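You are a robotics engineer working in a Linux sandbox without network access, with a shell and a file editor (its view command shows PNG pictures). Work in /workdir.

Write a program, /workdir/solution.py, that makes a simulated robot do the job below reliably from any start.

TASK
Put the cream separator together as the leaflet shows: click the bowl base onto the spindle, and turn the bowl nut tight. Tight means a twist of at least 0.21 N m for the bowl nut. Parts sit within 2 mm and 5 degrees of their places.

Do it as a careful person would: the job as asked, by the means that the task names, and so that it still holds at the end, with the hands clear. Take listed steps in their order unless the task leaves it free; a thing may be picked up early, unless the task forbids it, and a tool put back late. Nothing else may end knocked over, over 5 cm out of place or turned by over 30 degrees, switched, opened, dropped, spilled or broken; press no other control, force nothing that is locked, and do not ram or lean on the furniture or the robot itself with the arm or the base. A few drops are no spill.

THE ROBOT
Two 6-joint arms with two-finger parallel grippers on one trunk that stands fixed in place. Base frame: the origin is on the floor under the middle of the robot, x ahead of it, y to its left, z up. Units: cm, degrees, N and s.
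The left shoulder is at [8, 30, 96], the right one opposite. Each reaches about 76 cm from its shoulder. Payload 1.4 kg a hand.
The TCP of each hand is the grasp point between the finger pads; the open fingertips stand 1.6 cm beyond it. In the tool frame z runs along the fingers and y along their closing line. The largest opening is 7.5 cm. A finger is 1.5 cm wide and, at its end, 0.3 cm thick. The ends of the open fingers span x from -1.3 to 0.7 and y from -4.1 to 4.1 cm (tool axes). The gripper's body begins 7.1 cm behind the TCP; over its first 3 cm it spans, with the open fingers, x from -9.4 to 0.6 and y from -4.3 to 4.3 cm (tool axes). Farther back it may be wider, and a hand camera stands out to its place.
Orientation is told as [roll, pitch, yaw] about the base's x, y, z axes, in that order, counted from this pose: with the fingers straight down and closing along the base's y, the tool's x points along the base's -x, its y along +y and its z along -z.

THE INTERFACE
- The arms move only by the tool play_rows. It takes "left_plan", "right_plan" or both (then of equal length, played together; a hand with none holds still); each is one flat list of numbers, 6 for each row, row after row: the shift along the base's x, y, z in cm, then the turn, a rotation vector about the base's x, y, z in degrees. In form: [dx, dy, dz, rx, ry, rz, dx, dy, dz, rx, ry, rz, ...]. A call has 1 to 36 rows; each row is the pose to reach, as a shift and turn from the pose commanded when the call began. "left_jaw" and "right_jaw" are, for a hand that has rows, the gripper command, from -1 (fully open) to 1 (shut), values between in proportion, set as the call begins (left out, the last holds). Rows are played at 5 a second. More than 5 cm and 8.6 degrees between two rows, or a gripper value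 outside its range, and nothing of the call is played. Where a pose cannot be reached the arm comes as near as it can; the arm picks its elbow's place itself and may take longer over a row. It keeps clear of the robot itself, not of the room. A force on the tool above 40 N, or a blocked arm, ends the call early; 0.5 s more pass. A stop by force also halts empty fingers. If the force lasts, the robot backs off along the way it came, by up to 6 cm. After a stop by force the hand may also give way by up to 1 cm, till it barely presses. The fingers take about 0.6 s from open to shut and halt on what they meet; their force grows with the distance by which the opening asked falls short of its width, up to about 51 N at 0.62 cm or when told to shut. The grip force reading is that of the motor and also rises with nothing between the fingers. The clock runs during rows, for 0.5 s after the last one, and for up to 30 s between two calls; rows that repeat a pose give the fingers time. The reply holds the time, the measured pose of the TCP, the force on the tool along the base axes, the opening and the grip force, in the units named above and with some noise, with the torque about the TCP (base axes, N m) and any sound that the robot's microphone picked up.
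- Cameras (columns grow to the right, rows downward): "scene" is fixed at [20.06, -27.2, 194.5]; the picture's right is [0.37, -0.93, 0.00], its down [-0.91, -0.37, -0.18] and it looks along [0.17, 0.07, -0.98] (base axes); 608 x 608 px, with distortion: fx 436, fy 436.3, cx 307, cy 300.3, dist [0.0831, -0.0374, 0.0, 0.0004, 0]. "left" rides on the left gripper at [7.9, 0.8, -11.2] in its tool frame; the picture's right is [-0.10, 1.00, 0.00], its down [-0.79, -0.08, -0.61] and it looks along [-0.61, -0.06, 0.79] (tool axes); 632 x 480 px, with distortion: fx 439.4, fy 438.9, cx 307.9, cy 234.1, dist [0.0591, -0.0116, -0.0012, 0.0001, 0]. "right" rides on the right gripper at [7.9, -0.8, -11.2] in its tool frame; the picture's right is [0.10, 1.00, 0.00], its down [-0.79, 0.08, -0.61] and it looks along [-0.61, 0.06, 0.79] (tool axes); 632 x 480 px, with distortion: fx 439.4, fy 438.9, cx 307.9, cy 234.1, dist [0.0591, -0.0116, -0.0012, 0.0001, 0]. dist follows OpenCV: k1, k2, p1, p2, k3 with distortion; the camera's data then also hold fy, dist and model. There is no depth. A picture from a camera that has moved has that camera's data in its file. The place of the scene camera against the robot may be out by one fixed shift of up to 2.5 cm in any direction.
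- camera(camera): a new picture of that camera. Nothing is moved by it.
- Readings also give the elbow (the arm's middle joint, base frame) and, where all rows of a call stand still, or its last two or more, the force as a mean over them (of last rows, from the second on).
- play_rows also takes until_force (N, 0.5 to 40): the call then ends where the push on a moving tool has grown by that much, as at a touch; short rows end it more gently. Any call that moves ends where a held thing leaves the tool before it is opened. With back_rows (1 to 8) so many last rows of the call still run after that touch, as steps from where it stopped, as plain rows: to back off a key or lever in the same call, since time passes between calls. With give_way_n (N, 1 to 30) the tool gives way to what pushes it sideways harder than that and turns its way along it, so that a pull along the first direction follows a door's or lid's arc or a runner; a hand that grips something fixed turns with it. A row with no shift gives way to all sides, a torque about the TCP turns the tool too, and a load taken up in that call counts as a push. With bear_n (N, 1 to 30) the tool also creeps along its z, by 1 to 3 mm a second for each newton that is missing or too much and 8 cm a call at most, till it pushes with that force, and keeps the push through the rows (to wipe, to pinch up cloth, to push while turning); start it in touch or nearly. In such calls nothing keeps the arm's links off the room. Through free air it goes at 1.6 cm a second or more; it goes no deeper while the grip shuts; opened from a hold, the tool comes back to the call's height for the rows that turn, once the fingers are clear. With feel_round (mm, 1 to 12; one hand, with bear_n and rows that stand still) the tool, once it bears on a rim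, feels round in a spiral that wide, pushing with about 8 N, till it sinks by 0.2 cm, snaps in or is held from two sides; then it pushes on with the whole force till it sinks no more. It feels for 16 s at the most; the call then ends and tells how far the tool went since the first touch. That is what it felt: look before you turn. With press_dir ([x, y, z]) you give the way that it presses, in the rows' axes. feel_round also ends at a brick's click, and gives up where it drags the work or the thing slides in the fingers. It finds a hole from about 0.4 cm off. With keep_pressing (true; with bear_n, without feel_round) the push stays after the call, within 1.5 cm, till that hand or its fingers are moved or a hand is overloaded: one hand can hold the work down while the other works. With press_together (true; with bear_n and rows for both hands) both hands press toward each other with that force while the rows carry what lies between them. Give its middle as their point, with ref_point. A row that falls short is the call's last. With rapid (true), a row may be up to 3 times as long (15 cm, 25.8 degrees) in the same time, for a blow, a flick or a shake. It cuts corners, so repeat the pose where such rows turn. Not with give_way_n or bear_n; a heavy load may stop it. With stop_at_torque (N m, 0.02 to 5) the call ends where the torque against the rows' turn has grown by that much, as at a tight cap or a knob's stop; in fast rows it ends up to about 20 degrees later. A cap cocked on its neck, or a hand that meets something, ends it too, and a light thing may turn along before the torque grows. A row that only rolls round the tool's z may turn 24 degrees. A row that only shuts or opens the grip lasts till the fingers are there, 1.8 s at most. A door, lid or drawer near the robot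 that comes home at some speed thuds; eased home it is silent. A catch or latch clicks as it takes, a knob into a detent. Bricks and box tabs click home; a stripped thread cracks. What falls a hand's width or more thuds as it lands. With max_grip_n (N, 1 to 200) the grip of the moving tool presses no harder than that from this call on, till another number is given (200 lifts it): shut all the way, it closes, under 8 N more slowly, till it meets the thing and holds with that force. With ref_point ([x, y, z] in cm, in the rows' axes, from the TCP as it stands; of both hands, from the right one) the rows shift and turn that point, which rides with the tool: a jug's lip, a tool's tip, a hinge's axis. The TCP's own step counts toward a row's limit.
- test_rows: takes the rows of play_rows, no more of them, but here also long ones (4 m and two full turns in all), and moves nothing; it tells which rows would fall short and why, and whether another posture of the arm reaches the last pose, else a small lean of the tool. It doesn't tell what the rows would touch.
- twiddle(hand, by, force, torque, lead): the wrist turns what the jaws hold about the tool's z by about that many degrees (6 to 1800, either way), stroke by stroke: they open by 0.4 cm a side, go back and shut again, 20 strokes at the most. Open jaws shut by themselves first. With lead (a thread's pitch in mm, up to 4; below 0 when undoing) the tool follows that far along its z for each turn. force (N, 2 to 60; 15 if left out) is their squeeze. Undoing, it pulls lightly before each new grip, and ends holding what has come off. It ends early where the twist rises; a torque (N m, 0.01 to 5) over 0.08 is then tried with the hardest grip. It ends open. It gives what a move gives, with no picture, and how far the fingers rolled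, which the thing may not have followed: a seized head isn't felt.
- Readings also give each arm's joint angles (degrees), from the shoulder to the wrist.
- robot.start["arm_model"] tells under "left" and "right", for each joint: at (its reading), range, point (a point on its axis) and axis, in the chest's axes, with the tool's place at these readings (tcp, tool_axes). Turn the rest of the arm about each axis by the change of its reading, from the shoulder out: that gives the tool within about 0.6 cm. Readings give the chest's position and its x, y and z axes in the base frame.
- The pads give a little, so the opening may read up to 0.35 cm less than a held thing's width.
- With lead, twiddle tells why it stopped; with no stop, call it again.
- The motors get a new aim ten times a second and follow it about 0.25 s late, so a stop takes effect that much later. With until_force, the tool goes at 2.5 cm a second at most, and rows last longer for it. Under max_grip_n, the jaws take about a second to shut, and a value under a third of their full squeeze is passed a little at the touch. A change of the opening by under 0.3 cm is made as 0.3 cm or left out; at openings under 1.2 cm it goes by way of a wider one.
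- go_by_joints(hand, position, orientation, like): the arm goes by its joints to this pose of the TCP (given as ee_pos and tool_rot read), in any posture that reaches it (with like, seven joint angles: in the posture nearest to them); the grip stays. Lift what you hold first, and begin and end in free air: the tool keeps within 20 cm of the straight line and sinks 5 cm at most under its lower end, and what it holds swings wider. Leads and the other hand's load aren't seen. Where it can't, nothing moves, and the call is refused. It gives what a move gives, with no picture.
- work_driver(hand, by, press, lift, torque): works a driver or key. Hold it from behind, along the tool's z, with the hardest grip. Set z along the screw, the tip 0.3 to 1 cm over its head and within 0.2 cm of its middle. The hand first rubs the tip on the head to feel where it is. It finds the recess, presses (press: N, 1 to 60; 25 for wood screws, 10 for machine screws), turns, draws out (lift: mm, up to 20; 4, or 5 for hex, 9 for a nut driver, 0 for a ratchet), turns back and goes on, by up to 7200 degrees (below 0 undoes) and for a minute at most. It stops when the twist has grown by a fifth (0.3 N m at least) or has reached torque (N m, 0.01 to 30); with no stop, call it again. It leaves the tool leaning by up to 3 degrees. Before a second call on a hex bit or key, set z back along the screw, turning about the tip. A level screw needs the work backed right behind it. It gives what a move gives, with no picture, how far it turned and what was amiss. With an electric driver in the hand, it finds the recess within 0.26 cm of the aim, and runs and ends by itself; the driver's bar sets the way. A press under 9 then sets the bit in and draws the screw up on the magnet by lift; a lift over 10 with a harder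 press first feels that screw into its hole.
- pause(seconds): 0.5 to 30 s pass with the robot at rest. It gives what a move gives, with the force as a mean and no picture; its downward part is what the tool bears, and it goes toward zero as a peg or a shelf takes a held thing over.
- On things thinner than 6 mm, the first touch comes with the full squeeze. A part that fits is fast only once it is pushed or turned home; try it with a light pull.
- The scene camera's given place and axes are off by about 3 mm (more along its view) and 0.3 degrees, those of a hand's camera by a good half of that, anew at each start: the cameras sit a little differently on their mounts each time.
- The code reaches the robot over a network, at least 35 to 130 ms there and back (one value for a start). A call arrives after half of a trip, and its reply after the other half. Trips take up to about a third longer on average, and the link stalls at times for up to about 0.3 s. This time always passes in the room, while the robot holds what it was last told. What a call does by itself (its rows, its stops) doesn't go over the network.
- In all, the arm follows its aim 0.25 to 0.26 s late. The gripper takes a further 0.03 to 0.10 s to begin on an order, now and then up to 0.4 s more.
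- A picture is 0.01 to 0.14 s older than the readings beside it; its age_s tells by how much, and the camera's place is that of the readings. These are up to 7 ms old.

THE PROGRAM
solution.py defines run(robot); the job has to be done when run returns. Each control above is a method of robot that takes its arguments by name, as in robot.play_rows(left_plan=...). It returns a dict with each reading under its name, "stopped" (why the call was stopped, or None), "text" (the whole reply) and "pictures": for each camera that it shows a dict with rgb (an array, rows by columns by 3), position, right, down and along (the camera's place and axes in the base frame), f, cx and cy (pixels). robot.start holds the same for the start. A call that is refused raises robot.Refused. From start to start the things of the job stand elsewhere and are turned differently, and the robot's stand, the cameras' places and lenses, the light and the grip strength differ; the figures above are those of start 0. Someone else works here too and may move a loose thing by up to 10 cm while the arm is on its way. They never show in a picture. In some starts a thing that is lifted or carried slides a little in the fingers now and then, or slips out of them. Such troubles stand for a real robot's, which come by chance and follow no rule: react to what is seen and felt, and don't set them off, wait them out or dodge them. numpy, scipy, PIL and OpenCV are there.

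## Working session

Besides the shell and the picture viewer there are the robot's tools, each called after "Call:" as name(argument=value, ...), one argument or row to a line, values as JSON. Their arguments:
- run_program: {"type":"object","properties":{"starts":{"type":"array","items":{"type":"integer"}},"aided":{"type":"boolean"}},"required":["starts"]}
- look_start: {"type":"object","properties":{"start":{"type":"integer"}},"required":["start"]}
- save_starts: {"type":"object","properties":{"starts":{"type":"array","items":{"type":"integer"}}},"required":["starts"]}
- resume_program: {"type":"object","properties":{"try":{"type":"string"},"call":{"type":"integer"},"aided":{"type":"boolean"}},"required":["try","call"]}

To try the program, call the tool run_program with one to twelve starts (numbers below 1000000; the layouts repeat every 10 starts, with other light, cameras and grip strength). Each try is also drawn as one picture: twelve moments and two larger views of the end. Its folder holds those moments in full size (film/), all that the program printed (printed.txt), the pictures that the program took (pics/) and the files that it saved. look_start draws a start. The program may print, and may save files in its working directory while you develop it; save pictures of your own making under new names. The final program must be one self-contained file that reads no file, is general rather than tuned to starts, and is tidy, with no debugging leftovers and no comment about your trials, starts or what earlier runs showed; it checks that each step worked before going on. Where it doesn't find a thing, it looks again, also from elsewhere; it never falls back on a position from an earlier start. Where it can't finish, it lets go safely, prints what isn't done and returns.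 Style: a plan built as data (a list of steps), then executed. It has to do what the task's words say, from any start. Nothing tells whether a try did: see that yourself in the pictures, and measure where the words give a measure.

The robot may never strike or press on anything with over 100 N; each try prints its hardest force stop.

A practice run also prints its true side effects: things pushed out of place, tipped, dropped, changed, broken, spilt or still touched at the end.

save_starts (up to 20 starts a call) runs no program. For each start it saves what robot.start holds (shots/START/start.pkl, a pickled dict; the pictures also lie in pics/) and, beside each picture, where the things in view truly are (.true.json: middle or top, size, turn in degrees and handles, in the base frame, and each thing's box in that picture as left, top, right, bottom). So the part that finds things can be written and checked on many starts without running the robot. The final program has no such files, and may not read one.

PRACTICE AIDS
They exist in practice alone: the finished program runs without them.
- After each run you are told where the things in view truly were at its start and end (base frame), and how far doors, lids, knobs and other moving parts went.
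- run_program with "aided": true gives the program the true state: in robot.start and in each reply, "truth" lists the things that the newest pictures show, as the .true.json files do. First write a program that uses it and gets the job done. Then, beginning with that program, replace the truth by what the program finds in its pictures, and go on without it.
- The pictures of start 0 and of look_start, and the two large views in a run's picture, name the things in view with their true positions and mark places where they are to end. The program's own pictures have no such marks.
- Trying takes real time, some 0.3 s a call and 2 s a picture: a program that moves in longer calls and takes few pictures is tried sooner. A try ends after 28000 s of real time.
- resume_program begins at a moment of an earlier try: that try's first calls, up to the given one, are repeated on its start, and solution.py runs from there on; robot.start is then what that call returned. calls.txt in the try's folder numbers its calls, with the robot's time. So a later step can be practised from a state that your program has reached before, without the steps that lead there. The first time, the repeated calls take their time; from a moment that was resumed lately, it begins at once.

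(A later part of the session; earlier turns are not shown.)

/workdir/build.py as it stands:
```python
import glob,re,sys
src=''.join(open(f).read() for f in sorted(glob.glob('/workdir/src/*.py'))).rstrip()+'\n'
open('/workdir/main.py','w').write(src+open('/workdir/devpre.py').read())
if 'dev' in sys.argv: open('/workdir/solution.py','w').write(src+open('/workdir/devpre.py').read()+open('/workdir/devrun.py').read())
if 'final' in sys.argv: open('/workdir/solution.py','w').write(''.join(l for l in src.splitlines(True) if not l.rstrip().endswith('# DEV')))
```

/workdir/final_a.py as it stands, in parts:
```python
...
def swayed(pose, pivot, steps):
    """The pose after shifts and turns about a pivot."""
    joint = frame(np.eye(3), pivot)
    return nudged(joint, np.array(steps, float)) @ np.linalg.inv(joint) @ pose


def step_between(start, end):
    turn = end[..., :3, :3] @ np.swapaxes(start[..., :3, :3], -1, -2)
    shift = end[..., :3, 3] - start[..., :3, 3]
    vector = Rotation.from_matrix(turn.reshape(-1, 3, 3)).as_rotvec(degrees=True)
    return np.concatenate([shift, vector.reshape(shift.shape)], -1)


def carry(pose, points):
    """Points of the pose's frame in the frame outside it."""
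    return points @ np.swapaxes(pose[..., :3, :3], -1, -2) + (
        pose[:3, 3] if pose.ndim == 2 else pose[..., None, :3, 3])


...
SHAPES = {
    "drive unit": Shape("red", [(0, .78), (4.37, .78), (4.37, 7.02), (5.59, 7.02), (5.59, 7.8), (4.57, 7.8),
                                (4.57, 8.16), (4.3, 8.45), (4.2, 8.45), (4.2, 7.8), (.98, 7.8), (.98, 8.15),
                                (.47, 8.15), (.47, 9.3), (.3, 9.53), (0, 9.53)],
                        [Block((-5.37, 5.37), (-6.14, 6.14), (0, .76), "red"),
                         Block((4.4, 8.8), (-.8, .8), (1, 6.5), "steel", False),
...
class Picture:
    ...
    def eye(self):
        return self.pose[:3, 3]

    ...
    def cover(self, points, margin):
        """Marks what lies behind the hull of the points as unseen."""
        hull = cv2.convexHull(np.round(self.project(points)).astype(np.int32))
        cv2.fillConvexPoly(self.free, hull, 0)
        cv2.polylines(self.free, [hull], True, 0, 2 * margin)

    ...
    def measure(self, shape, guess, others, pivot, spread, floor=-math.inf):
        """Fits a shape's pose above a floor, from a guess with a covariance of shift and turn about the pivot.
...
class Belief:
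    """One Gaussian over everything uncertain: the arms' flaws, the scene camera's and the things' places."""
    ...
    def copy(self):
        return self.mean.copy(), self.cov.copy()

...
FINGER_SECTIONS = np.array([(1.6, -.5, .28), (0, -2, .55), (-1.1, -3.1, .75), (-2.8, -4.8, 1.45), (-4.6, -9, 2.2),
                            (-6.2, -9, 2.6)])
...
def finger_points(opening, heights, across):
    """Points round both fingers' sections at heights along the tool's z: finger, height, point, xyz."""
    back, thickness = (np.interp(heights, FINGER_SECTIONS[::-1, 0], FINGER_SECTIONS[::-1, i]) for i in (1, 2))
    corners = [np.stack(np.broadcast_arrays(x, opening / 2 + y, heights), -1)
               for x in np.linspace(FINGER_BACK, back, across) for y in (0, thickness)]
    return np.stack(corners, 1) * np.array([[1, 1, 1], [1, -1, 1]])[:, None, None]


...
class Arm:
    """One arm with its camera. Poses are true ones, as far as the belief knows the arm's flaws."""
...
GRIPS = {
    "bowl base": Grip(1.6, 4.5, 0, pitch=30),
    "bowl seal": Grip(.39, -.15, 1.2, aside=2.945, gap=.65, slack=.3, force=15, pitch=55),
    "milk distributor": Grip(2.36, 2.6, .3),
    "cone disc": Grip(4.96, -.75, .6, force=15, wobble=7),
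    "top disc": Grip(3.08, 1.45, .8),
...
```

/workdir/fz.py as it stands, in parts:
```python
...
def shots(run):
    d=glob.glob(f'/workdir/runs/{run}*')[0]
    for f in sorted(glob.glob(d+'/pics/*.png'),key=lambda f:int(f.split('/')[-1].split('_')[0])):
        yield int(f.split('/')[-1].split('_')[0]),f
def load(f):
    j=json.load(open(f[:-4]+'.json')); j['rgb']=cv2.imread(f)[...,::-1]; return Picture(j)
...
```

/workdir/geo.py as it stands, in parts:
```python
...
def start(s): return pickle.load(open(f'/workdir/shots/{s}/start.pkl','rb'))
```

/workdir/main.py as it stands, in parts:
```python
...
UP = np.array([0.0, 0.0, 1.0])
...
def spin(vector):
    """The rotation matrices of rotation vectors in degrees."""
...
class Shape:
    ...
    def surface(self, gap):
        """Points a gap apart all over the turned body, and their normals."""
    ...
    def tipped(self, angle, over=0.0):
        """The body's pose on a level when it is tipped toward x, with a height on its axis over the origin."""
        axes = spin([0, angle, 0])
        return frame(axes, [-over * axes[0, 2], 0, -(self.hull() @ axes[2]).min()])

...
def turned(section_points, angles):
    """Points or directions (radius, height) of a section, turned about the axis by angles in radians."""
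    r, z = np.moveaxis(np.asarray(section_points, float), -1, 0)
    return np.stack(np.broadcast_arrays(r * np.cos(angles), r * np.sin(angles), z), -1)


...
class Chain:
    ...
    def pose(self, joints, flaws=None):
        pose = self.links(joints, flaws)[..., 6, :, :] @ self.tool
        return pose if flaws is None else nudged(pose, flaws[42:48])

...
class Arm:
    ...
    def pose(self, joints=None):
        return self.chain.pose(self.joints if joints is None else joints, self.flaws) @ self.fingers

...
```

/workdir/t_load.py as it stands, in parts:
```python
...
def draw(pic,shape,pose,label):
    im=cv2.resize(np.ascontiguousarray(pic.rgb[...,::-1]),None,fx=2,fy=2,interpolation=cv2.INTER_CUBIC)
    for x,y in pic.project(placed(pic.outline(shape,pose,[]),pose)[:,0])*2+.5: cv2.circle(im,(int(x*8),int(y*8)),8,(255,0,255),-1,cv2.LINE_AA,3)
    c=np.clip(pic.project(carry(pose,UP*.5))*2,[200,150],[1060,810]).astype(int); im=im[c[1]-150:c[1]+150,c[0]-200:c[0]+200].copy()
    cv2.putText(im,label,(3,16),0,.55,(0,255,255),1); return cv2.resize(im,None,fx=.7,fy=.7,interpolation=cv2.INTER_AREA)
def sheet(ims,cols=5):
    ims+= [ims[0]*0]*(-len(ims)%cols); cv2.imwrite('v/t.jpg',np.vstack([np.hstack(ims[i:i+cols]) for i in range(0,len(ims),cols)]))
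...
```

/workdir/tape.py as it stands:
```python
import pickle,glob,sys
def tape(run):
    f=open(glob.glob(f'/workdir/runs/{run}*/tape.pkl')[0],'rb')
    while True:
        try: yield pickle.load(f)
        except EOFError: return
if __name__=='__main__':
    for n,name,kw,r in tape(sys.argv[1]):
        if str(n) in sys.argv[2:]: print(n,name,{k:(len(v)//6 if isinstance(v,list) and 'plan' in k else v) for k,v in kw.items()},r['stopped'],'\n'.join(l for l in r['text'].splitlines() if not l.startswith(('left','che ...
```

```bash
cd /workdir; cat t_load.py; cat devpre.py devrun.py; cat mock.py
```

```text
import sys,glob,pickle,re,main
from main import *
from tape import tape
main.log=lambda *a:None
def pics(run):
    d=glob.glob(f'runs/{run}*')[0]; P=[]; f=open(d+'/poses.pkl','rb')
    while True:
        try: P.append(pickle.load(f))
        except EOFError: break
    P={p[0]:p for p in P}
    st=sorted(glob.glob(d+'/state/*.pkl'))[0]; job=DevUnpickler(open(st,'rb')).load()['job']
    for n,name,kw,r in tape(run):
        if name=='camera' and n in P and kw['camera']!='scene':
            _,num,pose,_,things,arms=P[n]; arm=[a for a in job.world.arms if a.side==kw['camera']][0]
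            _,tool,opening,load,hold=[a for a in arms if a[0]==arm.side][0]
            pic=Picture(r['pictures'][arm.side]); pic.pose=arm.mount
            for finger in carry(arm.fingers, finger_points(opening, FINGER_SECTIONS[:, 0], 2)):
                for pair in zip(finger, finger[1:]): pic.cover(np.vstack(pair), 3)
            pic.cover(carry(arm.fingers, np.array([[FINGER_BACK, y, z] for y in (-7, 7) for z in (-6.0, -9.5)])), 4)
            pic.pose=pose
            yield num,pic,things,tool,opening,load,hold,job
class O: pass
def draw(pic,shape,pose,label):
    im=cv2.resize(np.ascontiguousarray(pic.rgb[...,::-1]),None,fx=2,fy=2,interpolation=cv2.INTER_CUBIC)
    for x,y in pic.project(placed(pic.outline(shape,pose,[]),pose)[:,0])*2+.5: cv2.circle(im,(int(x*8),int(y*8)),8,(255,0,255),-1,cv2.LINE_AA,3)
    c=np.clip(pic.project(carry(pose,UP*.5))*2,[200,150],[1060,810]).astype(int); im=im[c[1]-150:c[1]+150,c[0]-200:c[0]+200].copy()
    cv2.putText(im,label,(3,16),0,.55,(0,255,255),1); return cv2.resize(im,None,fx=.7,fy=.7,interpolation=cv2.INTER_AREA)
def sheet(ims,cols=5):
    ims+= [ims[0]*0]*(-len(ims)%cols); cv2.imwrite('v/t.jpg',np.vstack([np.hstack(ims[i:i+cols]) for i in range(0,len(ims),cols)]))
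if __name__=='__main__':
  ims=[]
  for run in sys.argv[1:]:
    last=None; out=[]
    for num,pic,things,tool,opening,load,hold,job in pics(run):
        if load!='cone disc': last=None; continue
        a=O(); a.load=O(); a.load.kind=load; a.load.shape=SHAPES[load]; a.pose=lambda:tool; a.hold=hold if last is None else last; a.opening=opening
        j=O(); j.world=O(); j.world.bodies=lambda *x:[(SHAPES[k],p) for k,p,_ in things]
        rec=[]; main.log=lambda *x:rec.append(x); h0=a.hold
        try: Job.see_load(j,a,pic)
        except Trouble: pass
        last=a.hold
        if rec:
            s=rec[0][1]; mv=rec[0][3]; R=(tool@last)[:3,2]; roll=np.degrees(np.arcsin(R@tool[:3,1]))
            out.append('%d:%.0f/r%.0f%s'%(num,s*100,roll,'/J%.0f'%mv[4] if abs(mv[4])>4 else ''))
            if s<.66 or abs(mv[4])>8 or abs(roll)>6: ims.append(draw(pic,SHAPES[load],tool@last,run[-2:]+' '+out[-1]))
    print(run,' '.join(out))
  sheet(ims[:25])

# ---------------------------------------------------------------- DEV
import pickle, time, os, traceback
np.set_printoptions(precision=2, suppress=True, linewidth=220)
DEV = {"n": 0, "file": None, "pics": True, "t": 0, "calls": 0, "dir": "."}
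def log(*a):
    if DEV["file"] is None:
        DEV["file"] = open(DEV["dir"] + "/log.txt", "w")
    print("%d|p%d" % (DEV["calls"], DEV["n"]), *[round(float(x), 2) if isinstance(x, (float, np.floating)) else x for x in a], file=DEV["file"], flush=True)
def dev_shares(shares):
    return " ".join("%s%d" % (t.kind.split()[0 if "spout" in t.kind or "top" == t.kind[:3] else -1][:4], s * 100) for t, s in shares.items())
def dev_picture(world, picture, extra=()):
    DEV["n"] += 1
    with open(DEV["dir"] + "/poses.pkl", "ab") as f:
        pickle.dump((DEV["calls"], DEV["n"], picture.pose, picture.free[::2, ::2].tobytes() if 0 else None, [(t.kind, t.pose, t.fitted) for t in world.standing()],
                     [(a.side, a.pose(), a.opening, a.load and a.load.kind, a.hold) for a in world.arms]), f)
    if not DEV["pics"]:
        return
    im = cv2.resize(np.ascontiguousarray(picture.rgb[..., ::-1]), None, fx=2, fy=2, interpolation=cv2.INTER_CUBIC)
    def dots(points, colour):
        for x, y in picture.project(points) * 2 + .5:
            cv2.circle(im, (int(x * 8), int(y * 8)), 6, colour, -1, cv2.LINE_AA, 3)
    for thing, outline in world.outlines(picture, world.standing()).items():
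        dots(placed(outline, thing.pose)[:, 0], (0, 255, 0))
    held = [(a.load.shape, a.pose() @ a.hold) for a in world.arms if a.load]
    for shape, pose in held + list(extra):
        dots(placed(picture.outline(shape, pose, []), pose)[:, 0], (255, 0, 255))
    os.makedirs(DEV["dir"] + "/dev", exist_ok=True)
    cv2.imwrite(DEV["dir"] + "/dev/%03d.jpg" % DEV["n"], im, [cv2.IMWRITE_JPEG_QUALITY, 80])
class DevPickler(pickle.Pickler):
    def persistent_id(self, o):
        if o is DEV.get("robot"): return "robot"
        if isinstance(o, type) and globals().get(o.__name__) is o: return "class:" + o.__name__
        if isinstance(o, Shape): return "shape:" + [k for k, v in SHAPES.items() if v is o][0]
class DevUnpickler(pickle.Unpickler):
    def persistent_load(self, p):
        return DEV.get("robot") if p == "robot" else globals()[p[6:]] if p[:6] == "class:" else SHAPES[p[6:]]
def dev_state(job, **more):
    os.makedirs(DEV["dir"] + "/state", exist_ok=True)
    with open(DEV["dir"] + "/state/%04d.pkl" % DEV["calls"], "wb") as f:
        DevPickler(f, 2).dump(dict(job=job, n=DEV["n"], step=DEV.get("step"), **more))
    log("   state", DEV["calls"])
def dev_load(run, call):
    import glob
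    s = DevUnpickler(open(glob.glob("/workdir/runs/%s*/state/%04d.pkl" % (run, call))[0], "rb")).load()
    DEV["calls"], DEV["n"], DEV["step"] = call, s["n"], s["step"]
    for a in s["job"].world.arms: a.__dict__.pop("strain", None); a.chain.real = [0, 1, 3, 4, 5, 6]
    return s
def dev_truth(world, part, pose):
    T = DEV.get("truth") or {}
    out = []
    below = [(t.kind, t.pose) for t in world.standing() if t.fitted and t is not part and t.kind in ("bowl guard", "skim spout", "cream spout", "float chamber", "milk float", "milk tank")]
    for kind, p in [(part.kind, pose)] + below[-6:]:
        e = carry(p, UP * SHAPES[kind].height / 2) - np.append(world.drive.place[:2], 0)
        name = kind.split()[0 if "spout" in kind else -1]
        if kind in T and kind != "cone disc":
            t = T[kind]; c = np.array(t["centre"], float); yaw = float(t["yaw"])
            c[:2] -= {"skim spout": 2.715, "cream spout": 2.065}.get(kind, 0) * np.array([math.cos(math.radians(yaw)), math.sin(math.radians(yaw))])
            out.append("%s est %s true %s t%s%s" % (name, np.round(e, 2), np.round(c, 2), t["tilt"], " yaw %.1f/%.1f" % (bearing(p[:, 0]) - world.drive.yaw, yaw) if "spout" in kind else ""))
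        else:
            out.append("%s est %s" % (name, np.round(e, 2)))
    if T: log("   TRUTH", " | ".join(out))
class DevRobot:
    def __init__(self, robot):
        self.r, self.start, self.Refused = robot, robot.start, robot.Refused
        self.tape = open("tape.pkl", "wb")
    def __getattr__(self, name):
        def call(**kw):
            DEV["calls"] += 1
            r = getattr(self.r, name)(**kw)
            DEV["t"] = r.get("time_s", DEV["t"])
            if r.get("truth"): DEV["truth"] = {t["name"]: t for t in r["truth"]}
            if r.get("stopped"): log("   STOPPED", r["stopped"])
            heard = [l for l in r["text"].splitlines() if any(w in l.lower() for w in ("sound", "heard", "click", "thud", "crack"))]
            if heard: log("   HEARD", heard)
            pickle.dump((DEV["calls"], name, kw, r), self.tape); self.tape.flush()
            return r
        return call
def run(robot):
    resumed = robot.start.get("time_s", 0) > 1
    robot = DEV["robot"] = DevRobot(robot); t = time.time()
    cfg = {}; exec(open("/workdir/cfg.py").read(), globals(), cfg)
    globals().update(cfg.get("SET", {}))
    try:
        first = 0
        if resumed:
            s = dev_load(*cfg["RESUME"]); job, first = s["job"], s["step"]
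            if "resume" in cfg:
                first = cfg["resume"](robot, job, s)
        else:
            job = Job(robot); job.survey()
        if "test" in cfg:
            cfg["test"](job)
        for i in [i for i in cfg.get("STEPS", range(20)) if i >= first]:
            DEV["step"] = i; dev_state(job); job.fit(PLAN[i])
        job.park(*job.world.arms); dev_state(job); print("all done")
    except Exception:
        log(traceback.format_exc()); print(traceback.format_exc()[-200:])
    print("real", round(time.time() - t), "cpu", round(time.process_time()), "calls", DEV["calls"], "pics", DEV["n"])
import pickle,time,sys,copy,os
import main
from main import *
main.LAG[:]=0; main.PLAY[:]=0
DEV['pics']=False; main.dev_picture=lambda *a:None; main.dev_state=lambda *a,**k:None
class Refused(Exception): pass
class Mock:
    Refused=Refused
    def __init__(s,st,scene):
        s.start=st; s.scene=scene; s.r=dict(st); s.t=0; s.job=None
        s.ch={h:Chain(st,h) for h in HANDS}; s.q={h:s.ch[h].home for h in HANDS}
        s.cmd={h:frame(Rotation.from_euler("xyz",st[h+"_tool_rot"],degrees=True).as_matrix()@FINGERS_DOWN,st[h+"_ee_pos"]) for h in HANDS}
    def play_rows(s,**k):
        DEV['calls']+=1
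        h='left' if 'left_plan' in k else 'right'; rows=np.array(k[h+'_plan']).reshape(-1,6)
        assert len(rows)<=36
        P=nudged(s.cmd[h],rows); d=step_between(np.concatenate([s.cmd[h][None],P[:-1]]),P)
        if length(d[:,:3]).max()>5 or length(d[:,3:]).max()>8.6: raise Refused('row %s'%d.round(1))
        s.cmd[h]=P[-1]; s.t+=len(rows)/5+.7
        r=s.r=dict(s.r); r['text']='heard: snap'; r['stopped']=None
        r[h+'_ee_pos']=P[-1][:3,3].tolist(); r[h+'_tool_rot']=Rotation.from_matrix(P[-1][:3,:3]@FINGERS_DOWN).as_euler('xyz',degrees=True).tolist()
        for p in P: s.q[h]=s.ch[h].solve(p,s.q[h])[0]
        r[h+'_joint angles']=np.insert(s.q[h],2,0).tolist()
        if h+'_jaw' in k: r[h+'_gripper_width']=max((1-k[h+'_jaw'])/2*7.5, GRIPS[DEV['kind']].width if k[h+'_jaw']==1 else 0)
        if 'stop_at_torque' in k:
            nut=s.job.world.standing('bowl nut')
            if nut:
                s.job.world.belief.mean[nut[0].cells[2]]=max(nut[0].place[2]-.3,90.7); r[h+'_torque']=[0,0,.4*(nut[0].place[2]<90.75)]
        return r
    def camera(s,camera):
        DEV['calls']+=1; s.t+=1
        return {'pictures':{camera:s.scene if camera=='scene' else s.start['pictures'][camera]}}
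def study(self,picture,camera,trust=1,rough=True): return {t:.8 for t in self.outlines(picture,self.standing())}, .8
Picture.tint=lambda *a:1; World.study=study; Arm.find_fingers=lambda *a:None
Picture.measure=lambda self,shape,guess,*a:(guess,.8)
_fa=facing
main.facing=lambda p,s,pl,about=0,span=180: _fa(p,s,pl) if span==180 else about
def spot(self,picture,part,centre,shares): part.standing=True; shares[part]=.8
World.spot=spot
_let=Job.let_go
def let_go(self,leg):
    part=leg.arm.load; _let(self,leg)
    if part.kind=='cone disc': self.world.belief.mean[part.cells[2]]=leg.site.place[2]
    if part.kind=='bowl seal': self.world.belief.mean[part.cells[2]]=leg.site.place[2]+.6
Job.let_go=let_go
_ins=Job.inspect
def inspect(self,arm,part,site):
    ok=_ins(self,arm,part,site)
    if part.kind=='bowl seal' and part.miss[2]>.3: part.miss[3]=8
    return ok
Job.inspect=inspect
for s in map(int,sys.argv[1:]):
    os.makedirs(f'v/m{s}',exist_ok=True); DEV.update(dir=f'v/m{s}',file=None,calls=0)
    st,out=pickle.load(open(f'runs/010_start{s}/log.pkl','rb'))
    R=Mock(st,out[0][2]['pictures']['scene']); job=R.job=Job(R); t0=time.time()
    tr={x['name']:np.array(x['centre']) for x in out[0][2]['truth']}
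    _so=share_out
    def so(wanted,hits):
        G=_so(wanted,hits); off=np.append(np.median([tr[k][:2]-pl[:2] for k,pl in G if k in tr and k not in('cone disc','skim spout','cream spout','drive unit')],0),0)
        job.world.belief.mean[job.world.scene.cells[:3]]=off; so.off=off
        return G
    main.share_out=so
    _en=World.enter
    def study0(self,picture,camera,trust=1,rough=True):
        if not rough:
            for t in self.things: self.belief.mean[t.cells[:3]]+=so.off
        return study(self,picture,camera)
    World.study=study0
    job.survey()
    for step in [PLAN[i] for i in eval(os.environ.get('STEPS','range(20)'))]:
        DEV['kind']=step.kind
        try: job.fit(step)
        except Trouble as e: print(s,'FAILED',step.kind,e)
    job.park(*job.world.arms)
    print(s,'cpu',round(time.time()-t0),'sim',round(R.t),'calls',DEV['calls'],flush=True)
```

```bash
cd /workdir; python3 - <<'E'
import sys,glob,json,cv2,numpy as np
from fz import *
rows=[]
for num,f in shots('031_start104'):
    j=json.load(open(f[:-4]+'.json'))
    rows.append((num,f.split('_')[-1][:-4],np.round(j['position'],0).astype(int).tolist()))
print(len(rows))
for r in rows[85:135]: print(r,end=' ')
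E
```

```text
278
(334, 'right', [32, -9, 84]) (337, 'right', [45, -16, 97]) (339, 'right', [45, -16, 92]) (342, 'right', [45, -17, 92]) (346, 'right', [45, -17, 97]) (349, 'right', [45, -17, 92]) (352, 'right', [45, -17, 92]) (356, 'right', [45, -17, 97]) (358, 'right', [45, -17, 92]) (361, 'right', [45, -17, 92]) (366, 'right', [45, -16, 97]) (368, 'right', [45, -16, 92]) (371, 'right', [45, -16, 92]) (375, 'right', [45, -16, 97]) (377, 'right', [45, -16, 92]) (381, 'right', [45, -16, 92]) (386, 'right', [31, -8, 83]) (390, 'right', [31, -8, 83]) (392, 'right', [31, -8, 82]) (394, 'right', [31, -8, 80]) (398, 'right', [31, -8, 83]) (404, 'right', [31, -8, 83]) (406, 'right', [31, -9, 82]) (408, 'right', [31, -8, 80]) (412, 'right', [31, -8, 83]) (414, 'right', [31, -8, 82]) (416, 'right', [31, -8, 80]) (420, 'right', [31, -8, 83]) (422, 'right', [31, -8, 82]) (424, 'right', [31, -8, 80]) (428, 'right', [31, -8, 83]) (430, 'right', [31, -8, 82]) (432, 'right', [31, -8, 80]) (437, 'right', [31, -8, 83]) (440, 'right', [31, -8, 82]) (442, 'right', [31, -8, 80]) (446, 'right', [31, -8, 83]) (448, 'right', [31, -8, 82]) (450, 'right', [31, -8, 80]) (454, 'right', [31, -8, 83]) (456, 'right', [31, -8, 82]) (458, 'right', [31, -8, 80]) (462, 'right', [31, -8, 83]) (464, 'right', [31, -8, 82]) (466, 'right', [31, -8, 80]) (470, 'right', [31, -8, 83]) (472, 'right', [31, -8, 82]) (474, 'right', [31, -8, 80]) (480, 'right', [32, -1, 83]) (482, 'right', [32, -1, 82]) 
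```

```bash
cd /workdir; cat > raw.py <<'E'
# raw.py RUN cols scale nums... : centre crops of the run's own pictures
import sys,cv2,numpy as np
from fz import shots
run,cols,sc=sys.argv[1],int(sys.argv[2]),float(sys.argv[3]); nums=list(map(int,sys.argv[4:])); F=dict(shots(run)); ims=[]
for n in nums:
    im=cv2.imread(F[n])[::-1,::-1][0:330,140:500]; im=cv2.resize(im,None,fx=sc,fy=sc,interpolation=cv2.INTER_AREA); cv2.putText(im,str(n),(3,14),0,.5,(0,255,255),1); ims.append(im)
ims+=[ims[0]*0]*(-len(ims)%cols); cv2.imwrite('v/t.jpg',np.vstack([np.hstack(ims[i:i+cols]) for i in range(0,len(ims),cols)]))
E
python3 raw.py 031_start104 4 0.9 334 337 339 342 346 352 371 381 386 392 394 408
```

```text
(no output)
```

View /workdir/v/t.jpg

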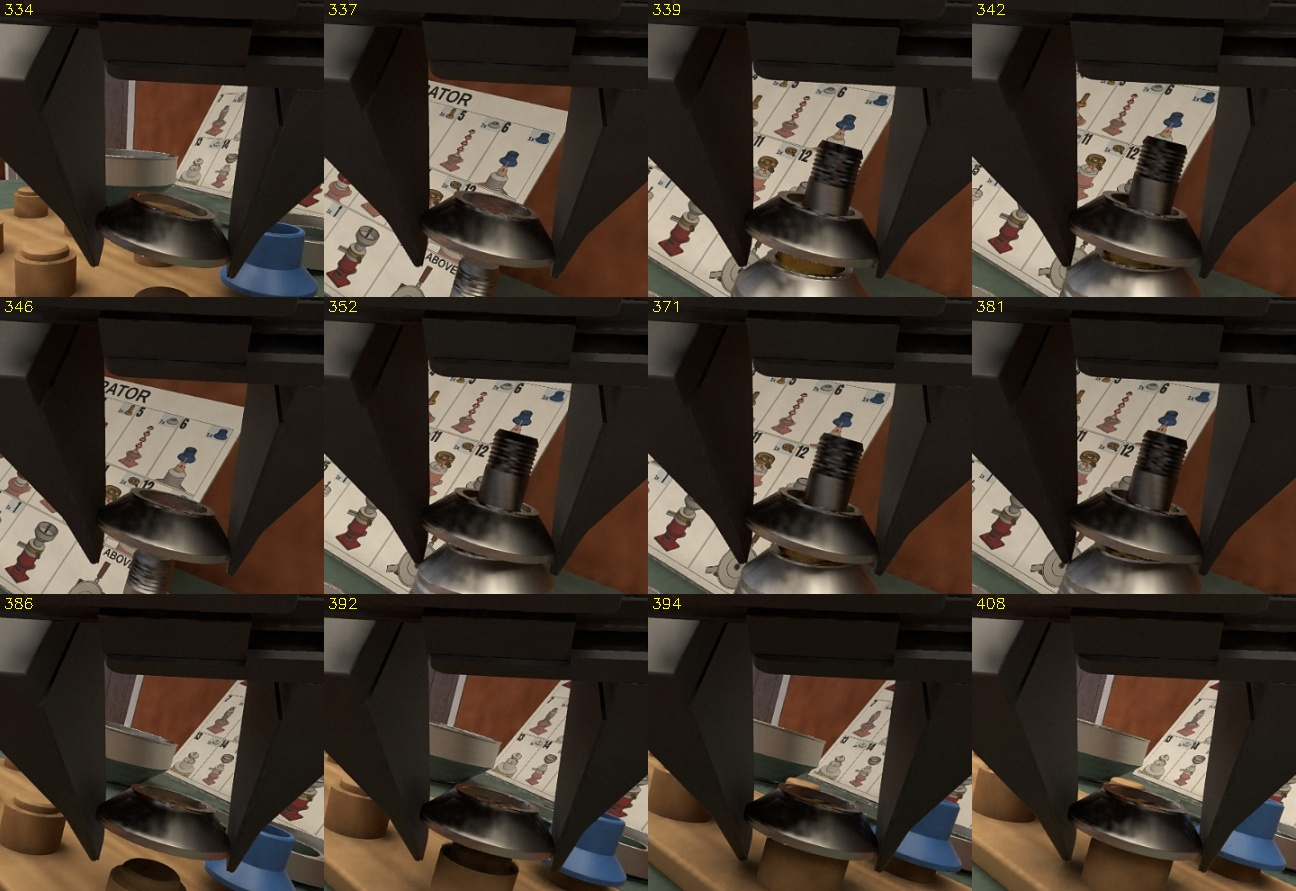

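```bash
cd /workdir; python3 build.py; cat > t_104.py <<'E'
import sys,json,main
from fz import *
from t_load import draw,sheet
F=dict(shots('031_start104')); ims=[]
import pickle
st=pickle.load(open('shots/4/start.pkl','rb'))
b=Belief(); class_=type('R',(),{'start':st}); arm=Arm(class_,'right',b)
grip=GRIPS['cone disc']; shape=SHAPES['cone disc']
tool=grip.tool(np.zeros(3),0,45); 
for n in (334,337,339,352,386,394):
    pic=load(F[n]); pic.pose=arm.mount
    for finger in finger_points(4.96, FINGER_SECTIONS[:, 0], 2):
        for pair in zip(finger, finger[1:]): pic.cover(np.vstack(pair), 3)
    pic.pose=tool@arm.mount
    turn=np.kron(np.eye(2), tool[:3, :3]); spread = turn @ np.diag(np.square([.25, .06, .25, grip.wobble, 5, grip.wobble])) @ turn.T
    pads, across = carry(tool, np.array([0.1, 0, grip.depth])), tool[:3, 1]
    res=[]
    for dz in (0,-.3,.3,.6):
      for tilt in (0,-12,12,-26,26):
        for lean in (0,-8,8):
            g=swayed(np.eye(4),pads,[0,0,dz,lean,tilt,0]); pose,share=pic.measure(shape,g,[],pads,spread); res.append((round(share,2),step_between(np.eye(4),pose).round(2),pose))
    print(n,'nominal',res[0][:2]); res.sort(key=lambda r:-r[0])
    for r in res[:12:3]: print('   ',r[:2])
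    ims.append(draw(pic,shape,res[0][2],str(n)))
sheet(ims,3)
E
python3 t_104.py
```

```text
334 nominal (np.float64(0.57), array([0.1 , 0.03, 0.57, 7.39, 0.15, 0.03]))
    (np.float64(0.68), array([-0.01,  0.04,  0.61, 10.75,  1.74,  0.44]))
    (np.float64(0.6), array([ 0.19,  0.06,  0.96, 10.73, -9.73,  0.84]))
    (np.float64(0.57), array([-0.12,  0.06,  0.59,  7.85, 26.63, -0.16]))
    (np.float64(0.54), array([  0.19,  -0.16,   1.04,   6.65, -12.58,   0.21]))
337 nominal (np.float64(0.53), array([0.04, 0.05, 0.48, 4.32, 1.27, 0.1 ]))
    (np.float64(0.63), array([ 0.09,  0.1 ,  0.75, 10.  , -3.14, -0.75]))
    (np.float64(0.58), array([-0.12,  0.09,  0.58,  8.69, 26.32, -1.31]))
    (np.float64(0.55), array([0.06, 0.04, 0.43, 3.88, 2.65, 0.18]))
    (np.float64(0.53), array([0.04, 0.05, 0.48, 4.32, 1.27, 0.1 ]))
339 nominal (np.float64(0.34), array([ 0.03, -0.01,  0.06, -0.72, -1.47,  0.02]))
    (np.float64(0.6), array([0.02, 0.09, 0.55, 8.52, 1.84, 0.37]))
    (np.float64(0.57), array([-0.18,  0.06,  0.62,  8.07, 26.53, -0.52]))
    (np.float64(0.55), array([-0.11,  0.09,  0.6 ,  8.88, 26.47, -1.14]))
    (np.float64(0.5), array([ 0.03,  0.09,  0.35, 11.74,  7.34, -1.61]))
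352 nominal (np.float64(0.33), array([-0.04, -0.02, -0.18, -4.78,  1.27, -0.09]))
    (np.float64(0.63), array([-0.04,  0.05,  0.42,  9.48,  7.12, -1.28]))
    (np.float64(0.54), array([-0.18,  0.11,  0.63,  7.35, 26.42, -2.47]))
    (np.float64(0.5), array([-0.08, -0.  ,  0.3 , -0.86, 12.22,  0.13]))
    (np.float64(0.47), array([-0.02,  0.09,  0.43,  7.7 , 22.15,  0.84]))
386 nominal (np.float64(0.53), array([0.04, 0.03, 0.52, 5.18, 2.69, 0.24]))
    (np.float64(0.7), array([ 0.1 ,  0.08,  0.78, 11.17, -1.97, -0.5 ]))
    (np.float64(0.59), array([ 0.06,  0.05,  0.72,  9.96, -0.49, -0.15]))
    (np.float64(0.55), array([ 0.  ,  0.01,  0.66,  8.05, 26.37,  0.06]))
    (np.float64(0.54), array([-0.09,  0.05,  0.4 ,  8.7 ,  7.53, -0.9 ]))
394 nominal (np.float64(0.49), array([ 0.05,  0.02,  0.79,  2.82, -0.04,  0.  ]))
    (np.float64(0.68), array([ 0.18,  0.08,  0.53, 10.82,  2.71,  0.77]))
    (np.float64(0.63), array([-0.12,  0.05,  0.43,  9.14,  6.95, -1.13]))
    (np.float64(0.56), array([-0.14,  0.02,  0.8 ,  9.13, 29.11,  1.47]))
    (np.float64(0.55), array([ 0.27,  0.01,  0.99, 10.61, -9.78,  0.08]))
```

View /workdir/v/t.jpg

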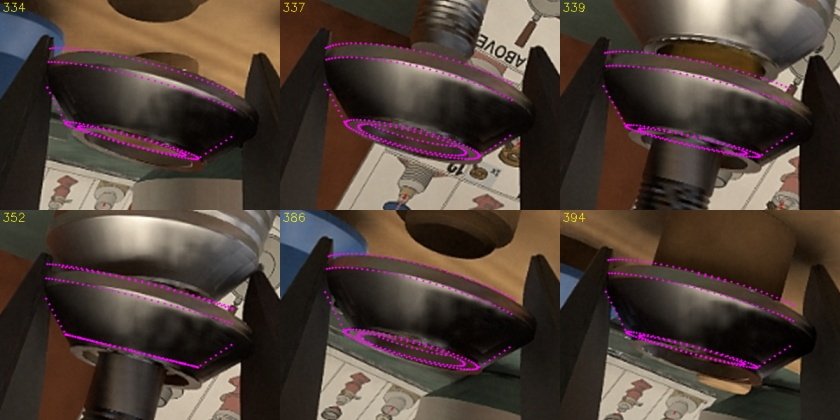

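```bash
cd /workdir; python3 - <<'E'
import json,numpy as np
from fz import *
for num,f in shots('031_start104'):
    if 285<num<335 or 478<num<520:
        j=json.load(open(f[:-4]+'.json')); print((num,np.round(j['position'],1).tolist()),end=' ')
E
python3 - <<'E'
import sys,cv2,numpy as np
sys.path.insert(0,'/workdir')
from fz import shots
F=dict(shots('031_start104')); ims=[]
nums=[n for n in F if 318<n<335][-3:]+[n for n in F if 482<n][:5]
for n in nums:
    im=cv2.imread(F[n])[::-1,::-1][100:480,140:500].copy(); cv2.putText(im,str(n),(3,14),0,.5,(0,255,255),1); ims.append(im)
cols=4; ims+=[ims[0]*0]*(-len(ims)%cols); cv2.imwrite('/workdir/v/t.jpg',np.vstack([np.hstack(ims[i:i+cols]) for i in range(0,len(ims),cols)]))
E
```

```text
(289, [37.0, 27.4, 84.0]) (292, [37.2, 27.4, 83.9]) (298, [37.1, 27.5, 83.8]) (301, [32.8, 8.6, 83.5]) (303, [32.9, 8.6, 83.4]) (305, [32.8, 8.8, 82.3]) (309, [32.8, 8.6, 83.5]) (311, [32.9, 8.6, 82.4]) (315, [32.8, 8.6, 83.5]) (318, [32.9, 8.7, 82.4]) (320, [32.9, 8.6, 80.4]) (328, [31.6, -8.9, 84.0]) (334, [31.6, -9.1, 84.0]) (480, [31.5, -1.3, 83.3]) (482, [31.6, -1.4, 82.2]) (484, [31.9, -1.1, 80.7]) (488, [31.6, -1.5, 83.5]) (490, [31.8, -1.5, 82.3]) (492, [32.0, -1.2, 80.8]) (496, [31.6, -1.4, 83.4]) (498, [31.5, -1.6, 82.3]) (501, [31.9, -1.1, 80.7]) (505, [31.6, -1.4, 83.5]) (507, [31.6, -1.5, 82.1]) (510, [31.9, -1.1, 80.7]) (515, [31.7, -1.4, 83.4]) (519, [31.7, -1.4, 83.4]) 
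```

View /workdir/v/t.jpg

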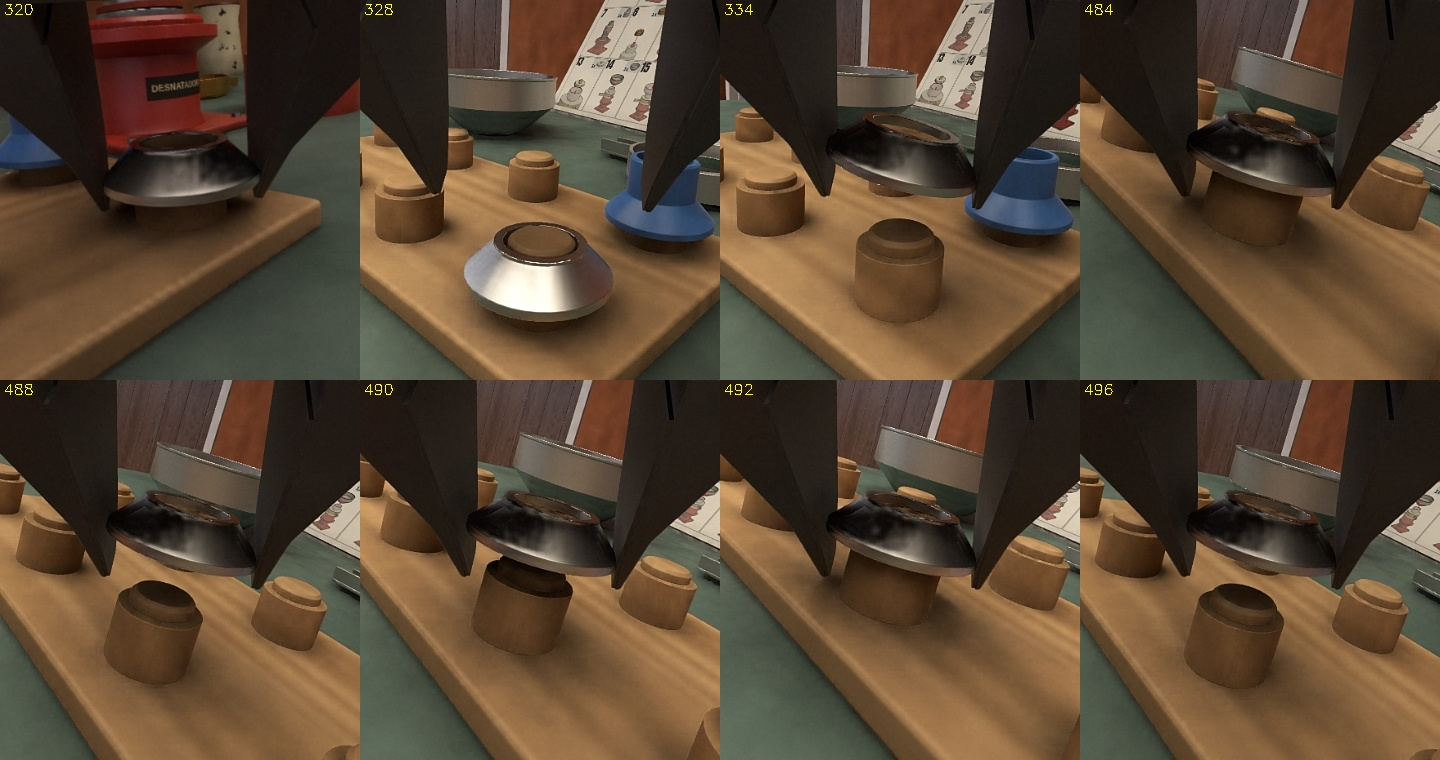

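```bash
cd /workdir; ls runs/026_start86/film runs/026_start87/film | head -40; grep -n "FIND" runs/026_start86/log.txt | head -5;  grep -n "FIND milk tank" runs/026_start87/log.txt | head -5; python3 - <<'E'
import cv2,glob,numpy as np
ims=[]
for r in ('026_start86','026_start87','031_start103','031_start105'):
    f=sorted(glob.glob(f'/workdir/runs/{r}/pics/*scene.png'),key=lambda f:int(f.split('/')[-1].split('_')[0]))
    print(r,[x.split('/')[-1] for x in f])
    im=cv2.imread(f[-1]); ims.append(cv2.resize(im[60:400,60:560],None,fx=1.5,fy=1.5,interpolation=cv2.INTER_CUBIC))
cv2.imwrite('/workdir/v/t.jpg',np.vstack([np.hstack(ims[:2]),np.hstack(ims[2:])]))
E
```

```text
runs/026_start86/film:
00_0s.png
01_65s.png
02_116s.png
03_188s.png
04_297s.png
05_467s.png
06_649s.png
07_844s.png
08_1045s.png
09_1287s.png
10_1456s.png
11_1608s.png

runs/026_start87/film:
00_0s.png
01_66s.png
02_154s.png
03_244s.png
04_378s.png
05_590s.png
06_913s.png
07_1123s.png
08_1387s.png
09_1723s.png
10_2247s.png
11_2528s.png
689:507|p127 FIND bowl guard [ 50.32 -19.9   92.1 ] True
696:511|p128 FIND bowl guard [ 46.21 -75.    74.  ] True
701:513|p129 FIND bowl guard [ 66.21 -75.    74.  ] False
702:513|p129 FIND bowl guard [ 46.21 -53.    74.  ] True
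706:515|p130 FIND bowl guard [ 66.21 -53.    74.  ] True
1133:841|p195 FIND milk tank [51.56 28.07 82.45] True
1138:845|p196 FIND milk tank [56.41 24.24 74.  ] True
1142:847|p197 FIND milk tank [ 46.24 -75.    74.  ] True
1148:850|p198 FIND milk tank [ 66.24 -75.    74.  ] False
1149:850|p198 FIND milk tank [ 46.24 -53.    74.  ] True
026_start86 ['000_scene.png', '004_scene.png', '567_scene.png', '597_scene.png', '627_scene.png', '657_scene.png', '687_scene.png']
026_start87 ['000_scene.png', '004_scene.png', '451_scene.png', '910_scene.png', '938_scene.png', '966_scene.png']
031_start103 ['000_scene.png', '004_scene.png', '269_scene.png', '316_scene.png', '360_scene.png', '403_scene.png', '446_scene.png', '486_scene.png']
031_start105 ['000_scene.png', '004_scene.png', '759_scene.png', '797_scene.png', '832_scene.png', '867_scene.png', '905_scene.png', '937_scene.png', '969_scene.png']
```

View /workdir/v/t.jpg

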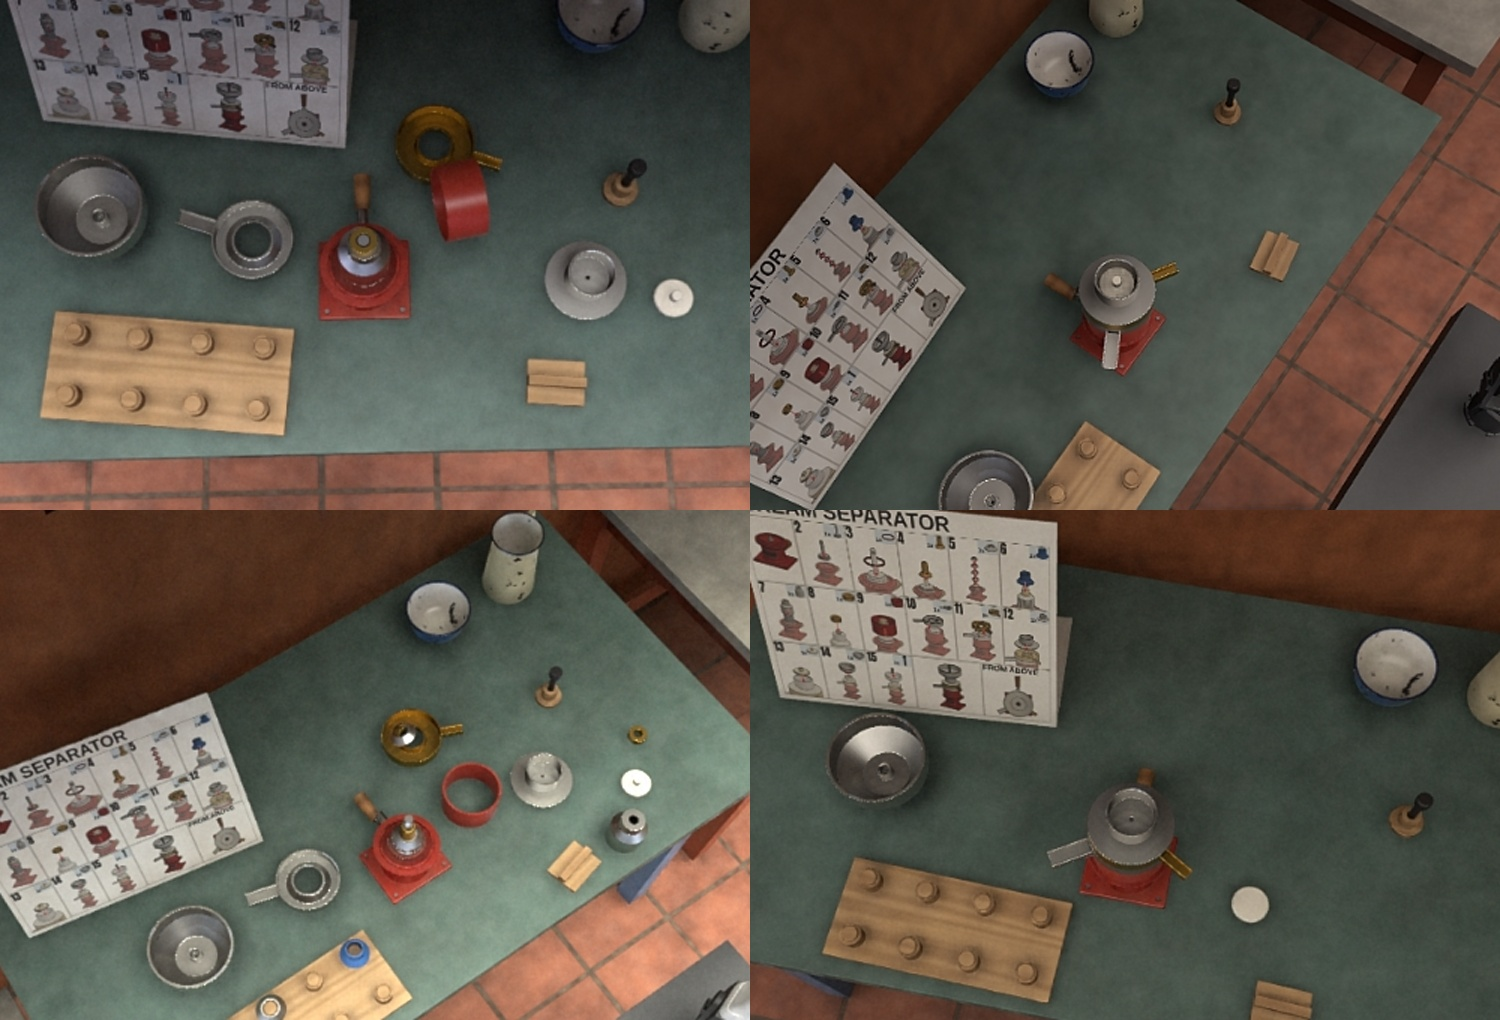

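```bash
cd /workdir; cat > t_dropsim.py <<'E'
import mujoco,numpy as np,main
from main import *
rng=np.random.default_rng(0)
for kind in ("cone disc","milk float","bowl base","milk distributor","top disc","bowl hood","bowl nut"):
    sh=SHAPES[kind]; P=sh.surface(.12)[:,0]; com=P.mean(0); Q=(P-com)/100; m=.04
    I=m*np.array([(Q[:,1]**2+Q[:,2]**2).mean()]*2+[(Q[:,0]**2+Q[:,1]**2).mean()])
    V=np.concatenate([turned(c,np.linspace(0,2*np.pi,24,False)) for c in sh.corners if c[0]>0])/100
    foot=max(r for r,z in sh.corners if z==0)
    xml=f'''<mujoco><option timestep="0.001" cone="elliptic"/><default><geom solref="0.005 1" friction=".6 .005 .0001"/></default><asset><mesh name="m" vertex="{' '.join('%.5f'%v for v in V.ravel())}"/></asset><worldbody><geom type="plane" size="1 1 .1"/><body><freejoint/><inertial pos="0 0 {com[2]/100}" mass="{m}" diaginertia="{I[0]} {I[1]} {I[2]}"/><geom type="mesh" mesh="m"/></body></worldbody></mujoco>'''
    M=mujoco.MjModel.from_xml_string(xml); D=mujoco.MjData(M)
    print(kind,'com %.2f tip %.0f'%(com[2],np.degrees(np.arctan2(foot,com[2]))))
    for drop in (0,2,5):
        row=[]
        for lean in (20,30,40,50,60,65,70,75):
            ok=0
            for t in range(12):
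                mujoco.mj_resetData(M,D); pose=sh.tipped(lean+rng.normal()*3); R=spin([rng.normal()*4,0,0])@pose[:3,:3]@spin(UP*rng.uniform(0,360))
                D.qpos[2]=-(V@R.T)[:,2].min()+drop/100+.0005; D.qpos[3:]=np.roll(Rotation.from_matrix(R).as_quat(),1); D.qvel[3:]=rng.normal(size=3)*1
                mujoco.mj_step(M,D,1500); ok+=D.xmat[1][8]>.95
            row.append('%d:%d'%(lean,ok))
        print('  drop',drop,' '.join(row))
E
python3 t_dropsim.py
```

```text
cone disc com 0.61 tip 76
  drop 0 20:12 30:12 40:12 50:12 60:12 65:12 70:12 75:6
  drop 2 20:12 30:12 40:12 50:12 60:12 65:12 70:10 75:10
  drop 5 20:12 30:12 40:12 50:12 60:12 65:12 70:7 75:7
milk float com 0.51 tip 79
  drop 0 20:12 30:12 40:12 50:12 60:12 65:12 70:12 75:10
  drop 2 20:12 30:12 40:12 50:12 60:12 65:12 70:11 75:8
  drop 5 20:12 30:12 40:12 50:12 60:12 65:12 70:12 75:9
bowl base com 2.31 tip 54
  drop 0 20:12 30:12 40:12 50:11 60:1 65:0 70:0 75:0
  drop 2 20:12 30:12 40:12 50:7 60:3 65:0 70:0 75:0
  drop 5 20:12 30:10 40:12 50:8 60:3 65:1 70:0 75:0
milk distributor com 2.00 tip 51
  drop 0 20:12 30:12 40:12 50:5 60:0 65:0 70:0 75:0
  drop 2 20:12 30:12 40:11 50:5 60:1 65:1 70:0 75:0
  drop 5 20:12 30:11 40:11 50:6 60:2 65:0 70:0 75:0
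top disc com 1.27 tip 63
  drop 0 20:12 30:12 40:12 50:12 60:9 65:3 70:0 75:0
  drop 2 20:12 30:12 40:12 50:10 60:7 65:5 70:1 75:0
  drop 5 20:12 30:12 40:12 50:10 60:9 65:3 70:3 75:0
bowl hood com 3.44 tip 42
  drop 0 20:12 30:12 40:8 50:1 60:0 65:0 70:0 75:0
  drop 2 20:12 30:11 40:6 50:0 60:0 65:0 70:0 75:0
  drop 5 20:10 30:9 40:3 50:0 60:1 65:0 70:0 75:0
bowl nut com 0.62 tip 69
  drop 0 20:12 30:12 40:12 50:12 60:12 65:9 70:3 75:0
  drop 2 20:12 30:12 40:12 50:12 60:12 65:7 70:3 75:1
  drop 5 20:12 30:12 40:12 50:12 60:10 65:8 70:3 75:2
```

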